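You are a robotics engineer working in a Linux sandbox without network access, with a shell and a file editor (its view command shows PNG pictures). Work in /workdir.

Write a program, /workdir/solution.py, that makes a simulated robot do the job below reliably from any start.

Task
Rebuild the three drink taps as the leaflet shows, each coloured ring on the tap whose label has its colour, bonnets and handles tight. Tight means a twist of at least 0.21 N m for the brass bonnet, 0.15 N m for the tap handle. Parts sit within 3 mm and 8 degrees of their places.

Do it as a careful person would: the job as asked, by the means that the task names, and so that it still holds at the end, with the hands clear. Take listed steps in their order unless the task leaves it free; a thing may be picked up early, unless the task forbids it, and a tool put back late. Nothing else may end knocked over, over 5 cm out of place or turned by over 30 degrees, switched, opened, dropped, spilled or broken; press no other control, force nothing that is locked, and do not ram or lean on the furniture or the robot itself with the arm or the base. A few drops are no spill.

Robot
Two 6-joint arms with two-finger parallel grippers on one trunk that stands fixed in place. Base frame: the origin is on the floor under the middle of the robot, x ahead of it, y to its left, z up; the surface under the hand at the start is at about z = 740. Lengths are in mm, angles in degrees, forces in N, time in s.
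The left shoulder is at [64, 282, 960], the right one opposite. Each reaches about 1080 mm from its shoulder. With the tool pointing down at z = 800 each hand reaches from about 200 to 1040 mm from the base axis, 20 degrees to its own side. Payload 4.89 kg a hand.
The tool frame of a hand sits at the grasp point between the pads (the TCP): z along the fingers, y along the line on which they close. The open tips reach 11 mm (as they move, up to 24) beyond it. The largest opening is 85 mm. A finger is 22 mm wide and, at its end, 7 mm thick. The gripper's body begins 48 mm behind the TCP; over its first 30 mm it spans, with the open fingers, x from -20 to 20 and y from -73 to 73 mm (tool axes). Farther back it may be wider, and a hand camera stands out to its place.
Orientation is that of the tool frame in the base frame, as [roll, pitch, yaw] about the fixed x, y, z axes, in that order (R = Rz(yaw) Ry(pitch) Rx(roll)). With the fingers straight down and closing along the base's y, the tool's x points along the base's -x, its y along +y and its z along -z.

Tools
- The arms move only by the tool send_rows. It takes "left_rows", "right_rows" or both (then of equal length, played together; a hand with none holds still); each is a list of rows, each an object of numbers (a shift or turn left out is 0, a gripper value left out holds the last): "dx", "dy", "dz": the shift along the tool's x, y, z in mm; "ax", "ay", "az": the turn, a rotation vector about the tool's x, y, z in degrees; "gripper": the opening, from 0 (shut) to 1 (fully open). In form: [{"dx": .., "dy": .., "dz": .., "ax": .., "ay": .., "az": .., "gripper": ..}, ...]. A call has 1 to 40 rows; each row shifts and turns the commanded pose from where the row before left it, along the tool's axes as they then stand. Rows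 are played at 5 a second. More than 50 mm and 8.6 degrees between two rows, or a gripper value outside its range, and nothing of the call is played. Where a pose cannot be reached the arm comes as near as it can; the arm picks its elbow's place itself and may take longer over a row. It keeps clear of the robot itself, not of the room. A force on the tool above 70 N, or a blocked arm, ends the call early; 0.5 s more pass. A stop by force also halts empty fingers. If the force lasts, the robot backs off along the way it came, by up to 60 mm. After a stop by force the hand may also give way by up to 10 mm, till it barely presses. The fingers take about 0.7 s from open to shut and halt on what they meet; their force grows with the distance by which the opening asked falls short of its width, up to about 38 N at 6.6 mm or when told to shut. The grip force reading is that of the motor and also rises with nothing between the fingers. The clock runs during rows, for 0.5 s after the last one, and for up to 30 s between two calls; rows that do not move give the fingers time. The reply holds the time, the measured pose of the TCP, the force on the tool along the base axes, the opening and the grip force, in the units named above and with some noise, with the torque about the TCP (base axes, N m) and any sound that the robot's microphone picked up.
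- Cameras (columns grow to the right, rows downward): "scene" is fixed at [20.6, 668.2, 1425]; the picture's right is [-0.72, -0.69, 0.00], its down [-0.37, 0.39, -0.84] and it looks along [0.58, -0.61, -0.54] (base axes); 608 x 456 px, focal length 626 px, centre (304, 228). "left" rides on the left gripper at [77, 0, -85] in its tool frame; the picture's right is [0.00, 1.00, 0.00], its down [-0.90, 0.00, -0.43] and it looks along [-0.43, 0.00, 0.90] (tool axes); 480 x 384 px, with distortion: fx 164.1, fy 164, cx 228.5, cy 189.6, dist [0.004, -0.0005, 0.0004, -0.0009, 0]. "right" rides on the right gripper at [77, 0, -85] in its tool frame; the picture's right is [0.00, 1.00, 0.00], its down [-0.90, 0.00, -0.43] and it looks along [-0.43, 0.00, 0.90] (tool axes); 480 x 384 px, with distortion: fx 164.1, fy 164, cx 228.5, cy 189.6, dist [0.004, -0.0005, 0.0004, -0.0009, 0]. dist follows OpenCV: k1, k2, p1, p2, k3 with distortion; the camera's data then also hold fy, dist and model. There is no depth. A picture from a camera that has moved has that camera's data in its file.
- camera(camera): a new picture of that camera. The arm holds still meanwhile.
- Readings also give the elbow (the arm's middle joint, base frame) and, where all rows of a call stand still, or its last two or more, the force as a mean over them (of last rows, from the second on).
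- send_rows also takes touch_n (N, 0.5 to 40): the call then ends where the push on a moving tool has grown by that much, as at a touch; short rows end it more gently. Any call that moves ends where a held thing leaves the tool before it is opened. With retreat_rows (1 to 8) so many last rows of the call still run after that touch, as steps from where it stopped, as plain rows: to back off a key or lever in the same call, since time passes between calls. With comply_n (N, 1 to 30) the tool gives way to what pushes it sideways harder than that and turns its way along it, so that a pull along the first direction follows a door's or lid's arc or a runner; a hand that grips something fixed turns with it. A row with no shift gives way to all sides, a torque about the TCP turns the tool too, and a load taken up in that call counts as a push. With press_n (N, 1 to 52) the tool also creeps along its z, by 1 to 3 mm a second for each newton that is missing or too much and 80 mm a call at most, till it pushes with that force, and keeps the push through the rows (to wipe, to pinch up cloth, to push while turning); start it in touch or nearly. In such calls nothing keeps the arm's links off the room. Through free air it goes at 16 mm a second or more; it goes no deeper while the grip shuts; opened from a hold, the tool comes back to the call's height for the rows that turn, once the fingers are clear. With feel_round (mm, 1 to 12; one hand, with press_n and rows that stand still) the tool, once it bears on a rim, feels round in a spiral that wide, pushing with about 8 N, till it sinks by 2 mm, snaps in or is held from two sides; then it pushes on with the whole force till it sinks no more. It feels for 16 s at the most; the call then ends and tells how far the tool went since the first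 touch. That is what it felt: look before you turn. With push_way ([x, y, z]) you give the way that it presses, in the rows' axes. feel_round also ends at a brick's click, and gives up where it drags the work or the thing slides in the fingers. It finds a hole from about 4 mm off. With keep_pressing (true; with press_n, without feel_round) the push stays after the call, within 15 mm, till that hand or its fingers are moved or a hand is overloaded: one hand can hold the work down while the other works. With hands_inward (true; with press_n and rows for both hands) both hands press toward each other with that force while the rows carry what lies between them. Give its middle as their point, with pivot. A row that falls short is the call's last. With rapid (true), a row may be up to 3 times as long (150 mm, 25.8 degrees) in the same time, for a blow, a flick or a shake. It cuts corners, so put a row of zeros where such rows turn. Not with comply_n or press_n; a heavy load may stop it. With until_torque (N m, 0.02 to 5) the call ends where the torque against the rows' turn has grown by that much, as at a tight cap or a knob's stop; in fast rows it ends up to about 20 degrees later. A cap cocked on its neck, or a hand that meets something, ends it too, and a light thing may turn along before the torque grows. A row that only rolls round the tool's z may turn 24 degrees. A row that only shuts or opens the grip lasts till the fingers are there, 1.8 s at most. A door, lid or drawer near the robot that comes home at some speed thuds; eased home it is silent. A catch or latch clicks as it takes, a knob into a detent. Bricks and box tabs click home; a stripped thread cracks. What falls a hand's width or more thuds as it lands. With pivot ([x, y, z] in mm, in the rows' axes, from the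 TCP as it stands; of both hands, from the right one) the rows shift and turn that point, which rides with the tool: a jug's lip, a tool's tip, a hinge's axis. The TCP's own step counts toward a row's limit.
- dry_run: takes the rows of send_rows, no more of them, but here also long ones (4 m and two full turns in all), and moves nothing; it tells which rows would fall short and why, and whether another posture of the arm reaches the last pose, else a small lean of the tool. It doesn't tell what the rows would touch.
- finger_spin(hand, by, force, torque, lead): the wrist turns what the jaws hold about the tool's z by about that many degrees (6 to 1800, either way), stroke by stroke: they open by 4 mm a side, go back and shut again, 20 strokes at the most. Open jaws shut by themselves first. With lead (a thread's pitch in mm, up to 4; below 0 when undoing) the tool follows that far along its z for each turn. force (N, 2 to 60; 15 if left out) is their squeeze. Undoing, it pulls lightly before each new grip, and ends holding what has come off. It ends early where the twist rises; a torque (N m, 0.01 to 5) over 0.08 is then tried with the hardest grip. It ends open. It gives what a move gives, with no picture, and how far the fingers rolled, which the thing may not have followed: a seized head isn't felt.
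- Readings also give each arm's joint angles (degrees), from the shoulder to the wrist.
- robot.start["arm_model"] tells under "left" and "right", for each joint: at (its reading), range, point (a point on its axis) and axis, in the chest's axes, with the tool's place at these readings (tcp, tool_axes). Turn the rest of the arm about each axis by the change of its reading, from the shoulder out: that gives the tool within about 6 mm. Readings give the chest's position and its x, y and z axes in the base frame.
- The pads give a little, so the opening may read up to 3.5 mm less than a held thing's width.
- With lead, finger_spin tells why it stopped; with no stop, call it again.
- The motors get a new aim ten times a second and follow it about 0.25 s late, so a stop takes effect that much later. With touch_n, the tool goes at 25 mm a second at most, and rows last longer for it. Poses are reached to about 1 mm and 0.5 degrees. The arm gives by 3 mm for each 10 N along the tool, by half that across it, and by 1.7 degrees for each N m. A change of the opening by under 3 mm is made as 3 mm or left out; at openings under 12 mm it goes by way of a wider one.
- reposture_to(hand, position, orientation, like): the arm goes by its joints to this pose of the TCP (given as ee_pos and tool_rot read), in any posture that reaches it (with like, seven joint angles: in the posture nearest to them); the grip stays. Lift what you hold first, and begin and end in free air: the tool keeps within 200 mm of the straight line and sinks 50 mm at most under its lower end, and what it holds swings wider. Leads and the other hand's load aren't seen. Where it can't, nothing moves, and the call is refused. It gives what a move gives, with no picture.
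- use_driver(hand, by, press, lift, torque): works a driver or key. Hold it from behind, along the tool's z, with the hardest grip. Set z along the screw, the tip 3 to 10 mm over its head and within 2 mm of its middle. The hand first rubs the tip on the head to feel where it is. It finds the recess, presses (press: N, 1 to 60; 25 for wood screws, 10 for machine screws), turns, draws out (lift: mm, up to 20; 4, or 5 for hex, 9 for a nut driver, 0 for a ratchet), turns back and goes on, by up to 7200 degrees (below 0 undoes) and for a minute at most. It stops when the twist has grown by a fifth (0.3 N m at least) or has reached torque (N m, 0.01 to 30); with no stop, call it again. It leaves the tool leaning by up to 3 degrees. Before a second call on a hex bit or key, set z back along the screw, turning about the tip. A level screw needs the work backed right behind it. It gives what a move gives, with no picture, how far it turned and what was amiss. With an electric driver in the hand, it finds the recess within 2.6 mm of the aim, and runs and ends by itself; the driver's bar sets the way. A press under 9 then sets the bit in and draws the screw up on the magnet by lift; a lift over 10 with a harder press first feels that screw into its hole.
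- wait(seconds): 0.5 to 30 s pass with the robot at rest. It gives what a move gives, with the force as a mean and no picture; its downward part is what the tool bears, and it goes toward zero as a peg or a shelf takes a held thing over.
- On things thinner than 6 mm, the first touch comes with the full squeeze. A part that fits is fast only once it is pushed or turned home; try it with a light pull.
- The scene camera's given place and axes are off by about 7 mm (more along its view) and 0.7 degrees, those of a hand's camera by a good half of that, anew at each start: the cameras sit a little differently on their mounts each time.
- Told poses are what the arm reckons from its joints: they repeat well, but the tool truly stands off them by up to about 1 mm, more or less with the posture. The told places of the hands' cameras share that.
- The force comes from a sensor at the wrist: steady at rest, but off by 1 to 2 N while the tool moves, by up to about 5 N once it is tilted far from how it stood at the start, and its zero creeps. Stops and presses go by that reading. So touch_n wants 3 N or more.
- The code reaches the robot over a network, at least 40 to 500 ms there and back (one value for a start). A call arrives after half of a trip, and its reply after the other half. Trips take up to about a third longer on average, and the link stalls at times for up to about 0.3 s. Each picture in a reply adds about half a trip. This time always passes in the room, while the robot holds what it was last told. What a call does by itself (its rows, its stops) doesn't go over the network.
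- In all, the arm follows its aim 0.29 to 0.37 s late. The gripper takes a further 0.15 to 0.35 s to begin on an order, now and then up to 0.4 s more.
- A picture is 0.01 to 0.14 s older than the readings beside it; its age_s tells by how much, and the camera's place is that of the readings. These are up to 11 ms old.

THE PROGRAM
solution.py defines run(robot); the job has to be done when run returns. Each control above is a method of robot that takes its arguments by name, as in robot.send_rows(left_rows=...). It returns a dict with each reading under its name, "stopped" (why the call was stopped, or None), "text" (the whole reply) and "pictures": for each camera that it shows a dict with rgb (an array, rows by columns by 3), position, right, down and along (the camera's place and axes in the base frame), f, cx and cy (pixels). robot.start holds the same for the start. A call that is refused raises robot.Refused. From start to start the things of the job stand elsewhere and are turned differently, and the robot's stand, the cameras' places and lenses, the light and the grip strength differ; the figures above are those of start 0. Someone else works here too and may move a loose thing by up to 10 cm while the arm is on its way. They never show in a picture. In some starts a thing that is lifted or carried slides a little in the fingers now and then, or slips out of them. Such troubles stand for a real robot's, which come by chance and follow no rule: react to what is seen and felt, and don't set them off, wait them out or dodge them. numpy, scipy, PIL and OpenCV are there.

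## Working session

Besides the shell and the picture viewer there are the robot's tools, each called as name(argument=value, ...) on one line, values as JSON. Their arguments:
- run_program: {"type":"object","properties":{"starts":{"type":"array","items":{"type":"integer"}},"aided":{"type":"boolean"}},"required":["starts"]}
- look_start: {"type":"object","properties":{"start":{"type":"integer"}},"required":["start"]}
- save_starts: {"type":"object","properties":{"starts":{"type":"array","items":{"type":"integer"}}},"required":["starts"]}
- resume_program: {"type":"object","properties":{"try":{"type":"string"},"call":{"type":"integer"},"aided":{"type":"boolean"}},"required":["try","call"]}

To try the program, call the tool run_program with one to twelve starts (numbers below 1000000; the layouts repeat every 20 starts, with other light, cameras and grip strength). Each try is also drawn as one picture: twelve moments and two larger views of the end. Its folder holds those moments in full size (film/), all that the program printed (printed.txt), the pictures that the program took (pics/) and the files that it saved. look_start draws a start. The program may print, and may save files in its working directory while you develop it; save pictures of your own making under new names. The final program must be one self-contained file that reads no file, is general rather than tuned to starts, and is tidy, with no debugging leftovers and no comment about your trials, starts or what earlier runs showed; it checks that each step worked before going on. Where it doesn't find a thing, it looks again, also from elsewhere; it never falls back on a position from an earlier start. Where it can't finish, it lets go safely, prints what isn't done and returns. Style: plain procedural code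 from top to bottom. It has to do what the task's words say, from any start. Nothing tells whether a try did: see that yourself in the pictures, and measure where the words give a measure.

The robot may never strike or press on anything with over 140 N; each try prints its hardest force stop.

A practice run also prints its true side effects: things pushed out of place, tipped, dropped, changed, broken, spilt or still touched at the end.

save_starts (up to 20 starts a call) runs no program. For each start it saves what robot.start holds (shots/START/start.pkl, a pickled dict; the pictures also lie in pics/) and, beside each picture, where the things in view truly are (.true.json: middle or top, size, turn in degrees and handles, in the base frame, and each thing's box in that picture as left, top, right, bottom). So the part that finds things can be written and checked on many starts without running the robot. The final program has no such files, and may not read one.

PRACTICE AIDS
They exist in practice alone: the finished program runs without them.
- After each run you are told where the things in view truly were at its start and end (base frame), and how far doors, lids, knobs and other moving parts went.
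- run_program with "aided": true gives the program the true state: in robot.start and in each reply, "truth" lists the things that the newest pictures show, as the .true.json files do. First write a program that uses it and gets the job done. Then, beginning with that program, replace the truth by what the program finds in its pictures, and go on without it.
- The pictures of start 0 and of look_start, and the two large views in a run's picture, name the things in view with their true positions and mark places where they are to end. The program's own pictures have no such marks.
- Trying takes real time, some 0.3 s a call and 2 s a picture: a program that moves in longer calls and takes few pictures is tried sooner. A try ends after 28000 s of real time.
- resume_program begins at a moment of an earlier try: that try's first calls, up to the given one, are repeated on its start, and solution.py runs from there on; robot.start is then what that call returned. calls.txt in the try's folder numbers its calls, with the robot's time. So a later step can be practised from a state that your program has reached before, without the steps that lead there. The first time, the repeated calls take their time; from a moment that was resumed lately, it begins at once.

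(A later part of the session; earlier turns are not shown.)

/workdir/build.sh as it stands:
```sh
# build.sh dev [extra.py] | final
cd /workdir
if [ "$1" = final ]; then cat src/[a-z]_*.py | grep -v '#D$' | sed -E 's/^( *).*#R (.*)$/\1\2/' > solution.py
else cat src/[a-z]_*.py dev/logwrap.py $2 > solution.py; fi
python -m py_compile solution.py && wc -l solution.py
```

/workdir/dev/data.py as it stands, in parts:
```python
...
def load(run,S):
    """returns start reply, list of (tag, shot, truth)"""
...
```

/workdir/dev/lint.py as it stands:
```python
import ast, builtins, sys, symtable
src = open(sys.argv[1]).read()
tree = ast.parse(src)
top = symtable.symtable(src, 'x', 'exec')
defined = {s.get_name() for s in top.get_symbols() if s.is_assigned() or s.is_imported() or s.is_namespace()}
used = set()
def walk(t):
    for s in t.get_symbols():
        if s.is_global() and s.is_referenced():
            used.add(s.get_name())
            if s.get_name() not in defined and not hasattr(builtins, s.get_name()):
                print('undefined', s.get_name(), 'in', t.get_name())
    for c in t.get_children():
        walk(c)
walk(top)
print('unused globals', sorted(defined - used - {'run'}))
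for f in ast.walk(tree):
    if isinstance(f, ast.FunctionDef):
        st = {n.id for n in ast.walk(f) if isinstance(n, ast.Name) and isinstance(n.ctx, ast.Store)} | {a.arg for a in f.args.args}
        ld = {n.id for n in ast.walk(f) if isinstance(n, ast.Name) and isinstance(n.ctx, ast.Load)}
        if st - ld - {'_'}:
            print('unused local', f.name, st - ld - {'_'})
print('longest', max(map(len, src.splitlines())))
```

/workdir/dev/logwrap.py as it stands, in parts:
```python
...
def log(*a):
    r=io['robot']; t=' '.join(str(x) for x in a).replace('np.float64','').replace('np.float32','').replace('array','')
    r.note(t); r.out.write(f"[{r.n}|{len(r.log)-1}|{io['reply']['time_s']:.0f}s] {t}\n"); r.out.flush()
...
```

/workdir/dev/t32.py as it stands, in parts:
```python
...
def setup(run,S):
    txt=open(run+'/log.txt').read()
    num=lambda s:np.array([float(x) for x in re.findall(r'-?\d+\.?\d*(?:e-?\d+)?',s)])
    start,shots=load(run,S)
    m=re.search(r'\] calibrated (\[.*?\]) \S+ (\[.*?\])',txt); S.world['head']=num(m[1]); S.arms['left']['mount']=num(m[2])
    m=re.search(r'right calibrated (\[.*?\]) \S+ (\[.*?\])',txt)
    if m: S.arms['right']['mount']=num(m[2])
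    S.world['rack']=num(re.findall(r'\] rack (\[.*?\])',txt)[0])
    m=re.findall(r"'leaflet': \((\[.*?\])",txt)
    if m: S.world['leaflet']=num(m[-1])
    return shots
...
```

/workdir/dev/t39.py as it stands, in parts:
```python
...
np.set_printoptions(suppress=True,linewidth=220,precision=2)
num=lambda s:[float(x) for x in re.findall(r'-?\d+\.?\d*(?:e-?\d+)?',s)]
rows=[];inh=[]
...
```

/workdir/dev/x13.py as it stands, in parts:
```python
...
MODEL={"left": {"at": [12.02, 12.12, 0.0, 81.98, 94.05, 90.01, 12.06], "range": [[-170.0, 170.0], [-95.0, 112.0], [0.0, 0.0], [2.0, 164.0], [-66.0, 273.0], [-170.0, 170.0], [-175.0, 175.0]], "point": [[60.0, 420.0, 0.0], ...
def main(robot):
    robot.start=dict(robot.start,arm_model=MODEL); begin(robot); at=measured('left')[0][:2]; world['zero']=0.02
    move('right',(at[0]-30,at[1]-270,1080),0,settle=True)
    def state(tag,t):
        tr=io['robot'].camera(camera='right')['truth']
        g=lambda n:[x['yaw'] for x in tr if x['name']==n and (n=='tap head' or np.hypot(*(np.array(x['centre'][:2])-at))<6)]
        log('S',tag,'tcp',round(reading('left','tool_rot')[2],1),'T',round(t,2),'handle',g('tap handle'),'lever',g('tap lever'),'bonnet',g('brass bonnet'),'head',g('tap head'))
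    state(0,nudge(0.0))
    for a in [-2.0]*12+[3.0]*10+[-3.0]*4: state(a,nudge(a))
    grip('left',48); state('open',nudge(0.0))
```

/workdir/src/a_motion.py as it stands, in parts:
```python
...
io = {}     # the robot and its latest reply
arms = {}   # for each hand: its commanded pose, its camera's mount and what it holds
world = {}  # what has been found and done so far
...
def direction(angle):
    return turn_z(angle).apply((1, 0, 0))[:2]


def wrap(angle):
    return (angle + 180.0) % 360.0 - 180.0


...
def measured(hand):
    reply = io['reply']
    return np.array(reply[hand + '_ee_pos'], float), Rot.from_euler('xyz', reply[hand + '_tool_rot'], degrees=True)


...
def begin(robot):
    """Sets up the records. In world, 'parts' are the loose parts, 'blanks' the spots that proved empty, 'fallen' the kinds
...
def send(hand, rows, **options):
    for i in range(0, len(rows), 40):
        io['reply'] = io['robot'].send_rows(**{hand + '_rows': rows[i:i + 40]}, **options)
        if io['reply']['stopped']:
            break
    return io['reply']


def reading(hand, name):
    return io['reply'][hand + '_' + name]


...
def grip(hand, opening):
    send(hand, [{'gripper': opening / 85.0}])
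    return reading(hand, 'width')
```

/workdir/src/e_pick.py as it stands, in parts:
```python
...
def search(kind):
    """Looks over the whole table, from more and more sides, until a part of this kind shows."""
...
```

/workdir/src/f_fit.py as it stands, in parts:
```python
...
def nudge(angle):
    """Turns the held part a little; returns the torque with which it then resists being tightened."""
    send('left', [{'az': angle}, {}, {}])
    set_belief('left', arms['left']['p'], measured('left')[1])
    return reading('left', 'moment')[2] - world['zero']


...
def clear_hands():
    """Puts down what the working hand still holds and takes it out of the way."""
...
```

```bash
cd /workdir && cp v/solution_047.py solution.py; d=$(ls -d runs/*_start526 | tail -1); echo $d; tail -3 $d/printed.txt | cut -c1-200; sed -E 's/^\[[^]]*\] S //; s/[][]//g; s/\.0\b//g' $d/log.txt
```

```text
runs/049_start526
0 tcp 7.5 T 0.09 handle -55 lever  bonnet 20 head -105
-2 tcp 8.8 T -0.26 handle -54 lever  bonnet 20 head -105
-2 tcp 10.9 T -0.24 handle -52 lever  bonnet 20 head -105
-2 tcp 12.7 T -0.24 handle -50 lever  bonnet 20 head -105
-2 tcp 15 T -0.26 handle -48 lever  bonnet 21 head -105
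-2 tcp 16.7 T -0.26 handle -46 lever  bonnet 21 head -105
-2 tcp 19 T -0.23 handle -44 lever  bonnet 21 head -105
-2 tcp 20.7 T -0.21 handle -42 lever  bonnet 21 head -105
-2 tcp 23 T -0.2 handle -40 lever  bonnet 21 head -105
-2 tcp 24.8 T -0.18 handle -38 lever  bonnet 21 head -105
-2 tcp 27.1 T -0.18 handle -36 lever  bonnet 21 head -105
-2 tcp 28.9 T -0.15 handle -34 lever  bonnet 21 head -105
-2 tcp 31.1 T -0.16 handle -32 lever  bonnet 21 head -105
3 tcp 28.4 T 0.16 handle -35 lever  bonnet 21 head -105
3 tcp 25.7 T 0.16 handle -37 lever  bonnet 21 head -105
3 tcp 22.7 T 0.23 handle -40 lever  bonnet 21 head -105
3 tcp 19.7 T 0.22 handle -43 lever  bonnet 21 head -105
3 tcp 16.7 T 0.27 handle -46 lever  bonnet 21 head -105
3 tcp 13.7 T 0.28 handle -49 lever  bonnet 21 head -105
3 tcp 10.9 T 0.29 handle -52 lever  bonnet 21 head -105
3 tcp 7.8 T 0.32 handle -55 lever  bonnet 21 head -105
3 tcp 4.8 T 0.33 handle -58 lever  bonnet 21 head -105
3 tcp 2.1 T 0.38 handle -61 lever  bonnet 20 head -105
-3 tcp 3.7 T -0.3 handle -59 lever  bonnet 21 head -105
-3 tcp 6.6 T -0.29 handle -56 lever  bonnet 21 head -105
-3 tcp 9.7 T -0.26 handle -53 lever  bonnet 21 head -105
-3 tcp 13 T -0.26 handle -50 lever  bonnet 21 head -105
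open tcp 13.1 T -0.01 handle -50 lever  bonnet 21 head -105
58|87|1218s END
```

```bash
cd /workdir/dev && cat > t42.py <<'EOF'
# lever twist against tightening torque, over the turn back, and with time after letting go
import pickle,glob,numpy as np
np.set_printoptions(suppress=True,linewidth=200,precision=1)
w=lambda a:(a+90)%180-90
cases=[]
for p in sorted(glob.glob('/workdir/runs/03[3-7]*/log.pkl')+glob.glob('/workdir/runs/04[56]*/log.pkl')):
    calls=[(n,kw,r) for n,kw,r in pickle.load(open(p,'rb'))[1:] if n=='send_rows']
    for i,(n,kw,r) in enumerate(calls):
        if kw.get('left_rows')!=[{'az':-8.0},{},{}] or not r.get('truth'): continue
        at=np.array(r['left_ee_pos'][:2])
        def st(k):
            tr=calls[k][2].get('truth') or []
            g=lambda n:[t['yaw'] for t in tr if t['name']==n and (n=='tap head' or np.hypot(*(np.array(t['centre'][:2])-at))<8)]
            h,l,d=g('tap head'),g('tap lever'),g('tap handle')
            return (calls[k][2]['time_s']-r['time_s'],calls[k][2]['left_moment'][2],w(l[0]-h[0]) if h and l else np.nan,d[0]-l[0] if d and l else np.nan)
        j=i-1
        while calls[j][1].get('left_rows')==[{'az':4.0},{},{}]: j-=1
        cases.append(dict(run=p[14:26],pre=np.array([st(k) for k in range(j-12,j)]),up=np.array([st(k) for k in range(j,i)]),back=st(i),after=np.array([st(k) for k in range(i+1,len(calls))])))
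pickle.dump(cases,open('twist.pkl','wb'))
U=np.vstack([c['up'][1:] for c in cases]); U=U[np.isfinite(U[:,2])]
for lo,hi in ((-1,.1),(.1,.16),(.16,.2),(.2,.24),(.24,.28),(.28,.32),(.32,.36),(.36,1)):
    m=(U[:,1]>lo)&(U[:,1]<=hi); print('torque',lo,hi,m.sum(),'twist',np.percentile(U[m,2],[0,10,50,90,100]))
P=lambda a:np.nanpercentile(a,[0,10,50,90,100])
print('earlier strokes',P([c['pre'][-1,2] for c in cases]),'at the stop',P([c['up'][0,2] for c in cases]),'before back',P([c['up'][-1,2] for c in cases]),'after back',P([c['back'][2] for c in cases]))
print('handle undone by',P([(c['back'][3]-c['up'][-1,3]+180)%360-180 for c in cases]))
for name,sel in (('stuck',lambda c:c['back'][1]<-0.1),('free',lambda c:c['back'][1]>=-0.1)):
    A=np.vstack([c['after'] for c in cases if sel(c)]); A=A[np.isfinite(A[:,2])]
    for lo,hi in ((0,4),(4,12),(12,25),(25,45),(45,80),(80,130),(130,300)):
        m=(A[:,0]>lo)&(A[:,0]<=hi)
        if m.any(): print(name,lo,hi,m.sum(),np.percentile(A[m,2],[0,10,50,90,100]))
EOF
python t42.py
```

```text
torque -1 0.1 99 twist [-8. -7. -5. -3.  9.]
torque 0.1 0.16 91 twist [-9. -8. -6. -4. -3.]
torque 0.16 0.2 108 twist [-11.  -8.  -6.  -4.  -2.]
torque 0.2 0.24 84 twist [-9. -9. -7. -4. -2.]
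torque 0.24 0.28 87 twist [-11.   -9.   -7.   -4.6  -2. ]
torque 0.28 0.32 86 twist [-10.  -9.  -7.  -5.  -2.]
torque 0.32 0.36 52 twist [-11.   -9.9  -7.   -5.   -2. ]
torque 0.36 1 25 twist [-10.  -9.  -8.  -6.  -4.]
earlier strokes [-8. -7. -6. -4. -2.] at the stop [-9. -7. -6. -3. 10.] before back [-11. -10.  -7.  -5.  -2.] after back [-10.  -9.  -5.  -1.   3.]
handle undone by [-1.  0.  6.  7.  8.]
stuck 0 4 167 [-10.  -9.  -6.  -4.  -1.]
stuck 4 12 181 [-10.  -9.  -6.  -4.  -1.]
stuck 12 25 243 [-10.  -9.  -6.  -4.  -3.]
stuck 25 45 278 [-10.  -9.  -6.  -4.  -2.]
stuck 45 80 442 [-9. -8. -5. -3. -2.]
stuck 80 130 848 [-10.  -8.  -5.  -2.  -1.]
stuck 130 300 766 [-8. -8. -4. -1.  1.]
free 0 4 73 [-4. -3. -1.  2.  3.]
free 4 12 86 [-4. -3. -1.  2.  3.]
free 12 25 127 [-4. -2. -1.  2.  3.]
free 25 45 136 [-4. -3. -1.  2.  4.]
free 45 80 219 [-5. -4. -1.  3.  4.]
free 80 130 432 [-6. -5. -1.  4.  4.]
free 130 300 376 [-11.  -9.  -3.   4.   5.]
```

```bash
cd /workdir && python - <<'EOF'
s=open('dev/x13.py').read(); s=s[:s.index('def main')]
open('dev/x14.py','w').write(s+'''def main(robot):
    robot.start=dict(robot.start,arm_model=MODEL); begin(robot); at=measured('left')[0][:2]; world['zero']=0.02
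    def state(tag):
        tr=io['reply']['truth']
        g=lambda n:[x['yaw'] for x in tr if x['name']==n and (n=='tap head' or np.hypot(*(np.array(x['centre'][:2])-at))<6)][0]
        log('S',tag,'T',round(reading('left','moment')[2]-0.02,2),'F',np.round(reading('left','contact_force')).astype(int),'lever',round(wrap(2*(g('tap lever')-g('tap head')))/2),'handle-lever',round(wrap(g('tap handle')-g('tap lever'))),'head',g('tap head'))
    def retighten():
        for _ in range(8):
            if nudge(3.0)>0.3: break
        state('tight')
    def along(a,d):
        v=measured('left')[1].inv().apply((*(d*direction(-105+a)),0)); return dict(dx=float(v[0]),dy=float(v[1]))
    def wig(tag,f):
        for k in range(3):
            send('left',[f(1),{},f(-2),{},f(1),{},{}]); state(tag); nudge(-2.0); state('  back 2')
        retighten()
    nudge(0.0); state('start')
    wig('lift',lambda k:dict(dz=-2.0*k))
    wig('across',lambda k:along(0,1.5*k))
    wig('front',lambda k:along(90,1.5*k))
    wig('twist',lambda k:dict(az=-1.0*k))
    grip('left',48); nudge(0.0); state('open')
''')
EOF
sh build.sh dev dev/x14.py
```

```text
1467 solution.py
```

resume_program(try="046_start526", call=597, aided=true)

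```text
start 526: the program crashed; ended at 1162 s after 1 calls; force stops 0; side effects: tp handle1 is still touched; picture: runs/050_start526/film.png
truly, at the start (base frame, mm): tap head middle [647.0, -12.0, 796.0], turned -103.0 degrees; tap lever middle [562.0, 229.0, 777.0], turned -69.0 degrees; nylon bush middle [735.0, -216.0, 744.0], turned 95.0 degrees; blue ring middle [471.0, -267.0, 747.0], turned 113.0 degrees; tap lever middle [618.0, 250.0, 777.0], turned -69.0 degrees; nylon bush middle [389.0, -158.0, 744.0], turned -107.0 degrees; red ring middle [480.0, -72.0, 747.0], turned 61.0 degrees; tap lever middle [674.0, 272.0, 777.0], turned -69.0 degrees; nylon bush middle [451.0, -149.0, 744.0], turned 68.0 degrees; yellow ring middle [369.0, -99.0, 747.0], turned -131.0 degrees; brass bonnet middle [648.0, -307.0, 750.0], turned 37.0 degrees; tap handle middle [541.0, 285.0, 810.0], turned 111.0 degrees; brass bonnet middle [665.0, -396.0, 750.0], turned 110.0 degrees; tap handle middle [597.0, 306.0, 810.0], turned 111.0 degrees; brass bonnet middle [557.0, -296.0, 750.0], turned -68.0 degrees; tap handle middle [653.0, 328.0, 810.0], turned 111.0 degrees
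truly, at the end (base frame, mm): tap head middle [642.0, -10.0, 796.0], turned -105.0 degrees; blue ring middle [646.0, 82.0, 872.0], turned 111.0 degrees; red ring middle [623.0, -4.0, 872.0], turned 59.0 degrees; tap lever middle [600.0, -91.0, 860.0], turned -105.0 degrees; yellow ring middle [599.0, -91.0, 872.0], turned -129.0 degrees; brass bonnet middle [623.0, -5.0, 854.0], turned 20.0 degrees; tap handle middle [646.0, 83.0, 925.0], turned -38.0 degrees; brass bonnet middle [600.0, -92.0, 854.0], turned 107.0 degrees; tap handle middle [623.0, -5.0, 925.0], turned -55.0 degrees; brass bonnet middle [646.0, 82.0, 854.0], turned -73.0 degrees; tap handle middle [653.0, 328.0, 810.0], turned 111.0 degrees; tap leaflet middle [873.0, -135.0, 873.0], turned -90.0 degrees; drying rack middle [608.0, 278.0, 758.0], turned -69.0 degrees
Traceback (most recent call last):
  File "solution.py", line 1441, in run
    try: (main if 'main' in globals() else real_run)(robot)
         ~~~~~~~~~~~~~~~~~~~~~~~~~~~~~~~~~~~~~~~~~~~^^^^^^^
  File "solution.py", line 1462, in main
    nudge(0.0); state('start')
                ~~~~~^^^^^^^^^
  File "solution.py", line 1451, in state
    log('S',tag,'T',round(reading('left','moment')[2]-0.02,2),'F',np.round(reading('left','contact_force')).astype(int),'lever',round(wrap(2*(g('tap lever')-g('tap head')))/2),'handle-lever',round(wrap(g('tap handle')-g('tap lever'))),'head',g('tap head'))
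                                                                                                                                              ~^^^^^^^^^^^^^
  File "solution.py", line 1450, in <lambda>
    g=lambda n:[x['yaw'] for x in tr if x['name']==n and (n=='tap head' or np.hypot(*(np.array(x['centre'][:2])-at))<6)][0]
               ~~~~~~~~~~~~~~~~~~~~~~~~~~~~~~~~~~~~~~~~~~~~~~~~~~~~~~~~~~~~~~~~~~~~~~~~~~~~~~~~~~~~~~~~~~~~~~~~~~~~~~~~~^^^
IndexError: list index out of range
```

```bash
cd /workdir && cp v/solution_047.py solution.py; d=$(ls -d runs/*_start526 | tail -1); echo $d; tail -3 $d/printed.txt | cut -c1-200; sed -E 's/^\[[^]]*\] S //; s/[][]//g; s/\.0\b//g; s/ +/ /g' $d/log.txt
```

```text
runs/050_start526
    g=lambda n:[x['yaw'] for x in tr if x['name']==n and (n=='tap head' or np.hypot(*(np.array(x['centre'][:2])-at))<6)][0]
               ~~~~~~~~~~~~~~~~~~~~~~~~~~~~~~~~~~~~~~~~~~~~~~~~~~~~~~~~~~~~~~~~~~~~~~~~~~~~~~~~~~~~~~~~~~~~~~~~~~~~~~~~~^^^
IndexError: list index out of range
1|2|1162s END
```

```bash
cd /workdir && grep -E "== handle 0|\] rack \[|\] calibrated|head again|== yellow ring" runs/046_start526/log.txt | cut -c1-130 | sed -n '1p;6,20p' | grep -A3 -B2 "handle 0"; python - <<'EOF'
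import re
txt=open('runs/046_start526/log.txt').read()
num=lambda s:[float(x) for x in re.findall(r'-?\d+\.?\d*(?:e-?\d+)?',s)]
pre=txt[:txt.index('== handle 0')]
mount=num(re.search(r'\] calibrated (\[.*?\]) \S+ (\[.*?\])',txt)[2]); head=num(re.findall(r'head again (\[.*?\])',pre)[-1]); rack=num(re.findall(r'\] rack (\[.*?\])',pre)[-1])
s=open('dev/x13.py').read(); s=s[:s.index('def main')]
open('dev/x14.py','w').write(s+'''real_nudge=nudge
def nudge(a): return real_nudge(0.0 if a==-8.0 else a)
def setup(robot):
    robot.start=dict(robot.start,arm_model=MODEL); begin(robot)
    world.update(head=np.array(%s),rack=np.array(%s),working='left',lever=3); arms['left']['mount']=np.array(%s)
def state(tag):
    tr=io['reply']['truth']; at=measured('left')[0][:2]
    g=lambda n:([x['yaw'] for x in tr if x['name']==n and (n=='tap head' or np.hypot(*(np.array(x['centre'][:2])-at))<9)]+[np.nan])[0]
    log('S',tag,'%%.2f/%%.0fN/L%%.0f/H%%.0f'%%(reading('left','moment')[2]-world['zero'],np.linalg.norm(reading('left','contact_force')),wrap(2*(g('tap lever')-g('tap head')))/2,wrap(g('tap handle')-g('tap lever'))))
def retighten():
    for _ in range(8):
        if nudge(3.0)>0.3: break
    state('tight')
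def along(a,d):
    v=measured('left')[1].inv().apply((*(d*direction(world['head'][2]+a)),0)); return dict(dx=float(v[0]),dy=float(v[1]))
def wig(tag,f):
    for k in range(2):
        send('left',[f(1),{},f(-2),{},f(1),{},{}]); state(tag); nudge(-2.5); state('b')
    retighten()
real_screw=screw_down
def screw_down(kind,index):
    ok=real_screw(kind,index); state('==start')
    trials=[('lift',lambda k:dict(dz=-2.0*k)),('across',lambda k:along(0,1.5*k)),('front',lambda k:along(90,1.5*k))]
    for tag,f in trials[index:]+trials[:index]: wig(tag,f)
    grip('left',48); nudge(0.0); state('open')
    return ok
def main(robot):
    setup(robot)
    for index in range(3): mount('handle',index)
    clear_hands()
''' % (head,rack,mount))
print(re.search(r'\[(\d+)\|\d+\|\d+s\] == handle 0',txt)[1])
EOF
sh build.sh dev dev/x14.py
```

```text
[336|435|624s] head again [623.74  -4.61 255.87] 0.9145299145299145
[449|592|860s] == yellow ring 2
[466|617|888s] == handle 0
[469|621|893s] rack [607.7  278.37 291.1 ] 0.8
[545|715|1046s] rack [606.82 278.07 291.21] 0.82
[574|753|1099s] head again [621.98  -3.84 255.14] 0.9102564102564102
466
1475 solution.py
```

resume_program(try="046_start526", call=466, aided=true)

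```text
start 526: the program ran to its end; ended at 1333 s after 202 calls; force stops 0; side effects: none; picture: runs/051_start526/film.png
truly, at the start (base frame, mm): tap head middle [647.0, -12.0, 796.0], turned -103.0 degrees; tap lever middle [562.0, 229.0, 777.0], turned -69.0 degrees; nylon bush middle [735.0, -216.0, 744.0], turned 95.0 degrees; blue ring middle [471.0, -267.0, 747.0], turned 113.0 degrees; tap lever middle [618.0, 250.0, 777.0], turned -69.0 degrees; nylon bush middle [389.0, -158.0, 744.0], turned -107.0 degrees; red ring middle [480.0, -72.0, 747.0], turned 61.0 degrees; tap lever middle [674.0, 272.0, 777.0], turned -69.0 degrees; nylon bush middle [451.0, -149.0, 744.0], turned 68.0 degrees; yellow ring middle [369.0, -99.0, 747.0], turned -131.0 degrees; brass bonnet middle [648.0, -307.0, 750.0], turned 37.0 degrees; tap handle middle [541.0, 285.0, 810.0], turned 111.0 degrees; brass bonnet middle [665.0, -396.0, 750.0], turned 110.0 degrees; tap handle middle [597.0, 306.0, 810.0], turned 111.0 degrees; brass bonnet middle [557.0, -296.0, 750.0], turned -68.0 degrees; tap handle middle [653.0, 328.0, 810.0], turned 111.0 degrees
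truly, at the end (base frame, mm): tap head middle [642.0, -10.0, 796.0], turned -105.0 degrees; blue ring middle [645.0, 82.0, 872.0], turned 112.0 degrees; red ring middle [622.0, -5.0, 872.0], turned 59.0 degrees; yellow ring middle [600.0, -92.0, 872.0], turned -134.0 degrees; brass bonnet middle [622.0, -5.0, 854.0], turned 21.0 degrees; tap handle middle [645.0, 82.0, 925.0], turned -51.0 degrees; brass bonnet middle [599.0, -92.0, 854.0], turned 107.0 degrees; tap handle middle [623.0, -5.0, 925.0], turned -52.0 degrees; brass bonnet middle [645.0, 82.0, 854.0], turned -73.0 degrees; tap handle middle [599.0, -92.0, 925.0], turned -57.0 degrees; catch cup middle [515.0, 560.0, 769.0], turned -90.0 degrees; thumb nut middle [515.0, 640.0, 747.0], turned 90.0 degrees; ring burr middle [590.0, 705.0, 754.0], turned -90.0 degrees
```

```bash
cd /workdir && cp v/solution_047.py solution.py; d=$(ls -d runs/*_start526 | tail -1); echo $d; tail -3 $d/printed.txt | cut -c1-200; grep '] S ' $d/log.txt | sed -E 's/^\[[^]]*\] S //' | tr '\n' ';' | sed 's/==start/\n==start/g; s/tight/\n  tight/g'
```

```text
runs/051_start526

==start 0.28/1N/L-9/H54;lift 0.18/0N/L-10/H55;b -0.10/1N/L-8/H55;lift -0.02/1N/L-8/H55;b -0.04/1N/L-5/H55;
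  tight 0.43/1N/L-10/H55;across 0.24/1N/L-10/H54;b -0.07/1N/L-8/H54;across 0.01/1N/L-8/H54;b -0.05/1N/L-6/H55;
  tight 0.41/2N/L-10/H54;front 0.26/1N/L-10/H53;b -0.06/1N/L-8/H53;front 0.00/1N/L-8/H53;b -0.05/1N/L-6/H54;
  tight 0.46/1N/L-10/H53;open 0.00/1N/L-10/H53;
==start 0.20/1N/L-9/H63;across 0.12/4N/L-9/H63;b -0.26/1N/L-8/H63;across -0.11/1N/L-8/H64;b -0.21/1N/L-8/H66;
  tight 0.32/1N/L-8/H61;front 0.15/1N/L-9/H62;b -0.27/1N/L-8/H63;front -0.10/1N/L-8/H63;b -0.23/1N/L-8/H65;
  tight 0.31/0N/L-8/H63;lift 0.16/1N/L-8/H63;b -0.24/0N/L-8/H65;lift -0.11/0N/L-8/H65;b -0.25/1N/L-7/H66;
  tight 0.34/1N/L-9/H60;open 0.00/0N/L-9/H60;
==start 0.27/1N/L-7/H55;front 0.15/1N/L-7/H55;b -0.29/1N/L-6/H56;front -0.09/1N/L-6/H56;b -0.26/1N/L-5/H57;
  tight 0.35/1N/L-6/H56;lift 0.17/1N/L-6/H56;b -0.26/1N/L-5/H57;lift -0.15/1N/L-5/H57;b -0.22/1N/L-4/H58;
  tight 0.36/1N/L-4/H56;across 0.20/1N/L-4/H56;b -0.19/1N/L-3/H57;across -0.03/1N/L-3/H57;b -0.21/1N/L-2/H58;
  tight 0.33/1N/L-2/H50;open -0.01/1N/L-2/H50;
```

```bash
cd /workdir/dev && cat > t43.py <<'EOF'
import pickle,numpy as np
np.set_printoptions(suppress=True,linewidth=200,precision=2)
cases=pickle.load(open('twist.pkl','rb'))
w=lambda a:(a+90)%180-90
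for name,sel in (('free',lambda c:c['back'][1]>=-0.08),('stuck',lambda c:c['back'][1]<-0.13)):
    cs=[c for c in cases if sel(c) and np.isfinite(c['up'][:,2]).all()]
    print(name,len(cs),'H at end',np.percentile([w(c['up'][-1,3]) for c in cs],[0,10,50,90,100]),'nudges',np.percentile([len(c['up'])-1 for c in cs],[0,50,100]))
    for c in cs[:13]:
        print('  ',c['run'][-3:],' '.join('%.2f@%d/%d'%(u[1],w(u[3]),u[2]) for u in c['up'][-8:]),'| %.2f@%d/%d'%(c['back'][1],w(c['back'][3]),c['back'][2]))
EOF
python t43.py
```

```text
free 26 H at end [41. 47. 50. 57. 62.] nudges [ 3.  7. 10.]
   215 0.17@71/-6 0.20@67/-6 0.19@64/-7 0.24@60/-7 0.26@57/-8 0.30@53/-8 0.30@49/-8 0.37@46/-9 | -0.03@46/-2
   216 -0.21@57/-8 0.21@54/-8 0.21@51/-9 0.24@47/-9 0.32@44/-10 | -0.04@44/-3
   218 -0.10@87/-6 0.13@83/-6 0.17@79/-6 0.18@76/-7 0.23@72/-7 0.24@69/-7 0.31@64/-7 0.37@62/-8 | 0.00@61/0
   218 0.12@79/-4 0.15@75/-4 0.18@71/-4 0.19@67/-4 0.21@63/-4 0.22@59/-4 0.26@56/-5 0.36@52/-5 | 0.02@53/2
   220 -0.14@72/-4 0.16@69/-4 0.18@65/-4 0.22@62/-5 0.23@58/-5 0.30@54/-5 0.33@50/-5 | -0.04@51/2
   222 -0.15@73/-7 0.16@69/-7 0.18@66/-7 0.22@62/-7 0.23@59/-8 0.27@55/-8 0.29@51/-8 0.36@48/-9 | -0.05@49/-3
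   224 -0.13@72/-4 0.14@68/-4 0.21@64/-4 0.21@60/-4 0.26@56/-4 0.32@53/-5 0.34@49/-5 | -0.01@49/3
   226 -0.05@60/-4 0.18@60/-7 0.37@58/-9 0.42@54/-9 | -0.03@54/-2
   226 -0.11@50/10 -0.04@50/9 0.04@50/5 0.03@50/1 0.07@50/-3 0.26@51/-7 0.43@48/-8 | -0.03@48/-1
   226 -0.17@74/-5 0.18@72/-6 0.19@68/-6 0.24@65/-7 0.21@62/-8 0.28@59/-9 0.29@57/-10 0.34@53/-10 | -0.01@53/-3
   229 -0.08@59/-3 0.12@58/-6 0.26@56/-8 0.32@53/-8 | -0.04@53/-1
   229 0.13@80/-4 0.13@76/-4 0.16@73/-5 0.19@70/-6 0.23@68/-7 0.25@64/-7 0.28@61/-8 0.33@58/-9 | -0.05@57/-1
   214 0.12@85/-7 0.14@81/-7 0.17@78/-8 0.19@74/-8 0.24@70/-8 0.25@67/-9 0.30@63/-9 0.32@59/-9 | -0.04@59/-2
stuck 57 H at end [39.  45.6 51.  58.4 63. ] nudges [ 2.  7. 34.]
   215 0.12@69/-6 0.13@66/-7 0.14@62/-7 0.19@58/-7 0.27@54/-7 0.27@51/-7 0.29@47/-7 0.35@43/-7 | -0.22@50/-7
   215 -0.11@85/-7 0.18@82/-7 0.16@78/-7 0.20@75/-8 0.22@71/-8 0.26@67/-8 0.31@64/-9 0.34@61/-9 | -0.20@68/-9
   216 -0.29@58/-4 0.32@55/-4 0.35@51/-4 | -0.22@57/-3
   216 0.17@70/-5 0.19@66/-5 0.21@62/-5 0.20@58/-5 0.24@54/-5 0.28@51/-6 0.28@47/-6 0.32@43/-6 | -0.19@49/-5
   217 -0.25@60/-5 0.31@58/-5 0.33@55/-6 | -0.19@61/-5
   217 0.14@77/-4 0.13@74/-4 0.16@70/-4 0.21@67/-5 0.18@63/-5 0.23@60/-6 0.26@56/-6 0.31@52/-6 | -0.20@59/-6
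   217 -0.06@65/-1 0.09@65/-4 0.22@62/-5 0.26@59/-6 0.30@55/-6 0.29@51/-6 0.35@48/-6 | -0.23@54/-6
   218 0.14@76/-7 0.18@72/-7 0.20@68/-7 0.22@65/-8 0.27@61/-8 0.28@58/-9 0.33@54/-9 0.39@50/-9 | -0.17@57/-9
   219 -0.20@57/-6 0.30@55/-6 0.33@52/-6 | -0.18@58/-6
   219 -0.15@74/-7 0.15@72/-8 0.23@68/-8 0.19@64/-8 0.24@61/-9 0.28@57/-9 0.32@53/-9 0.39@50/-9 | -0.23@55/-8
   220 -0.18@70/-4 0.19@67/-4 0.20@63/-4 0.28@59/-4 0.31@55/-4 | -0.17@63/-4
   220 -0.16@72/-7 0.17@68/-6 0.20@65/-7 0.25@61/-7 0.30@57/-7 0.33@53/-7 0.38@49/-7 | -0.23@55/-6
   221 -0.15@72/-6 0.15@70/-7 0.17@66/-7 0.20@62/-7 0.25@59/-8 0.32@55/-8 0.32@51/-8 0.38@48/-9 | -0.21@54/-8
```

```bash
cd /workdir && cmp solution.py v/solution_047.py && echo same && wc -l solution.py && python dev/lint.py solution.py; python -m py_compile solution.py && echo compiled; grep -n "open(\|pickle\|truth\|\.save\|imwrite\|np\.load" solution.py; ls; ls -d */ | head -50
```

```text
same
1372 solution.py
unused globals []
longest 129
compiled
__pycache__
build.sh
dev
pics
runs
shots
solution.py
src
src_v1
src_v2
src_v3
src_v4
src_v5
start0
v
__pycache__/
dev/
pics/
runs/
shots/
src/
src_v1/
src_v2/
src_v3/
src_v4/
src_v5/
start0/
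v/
```

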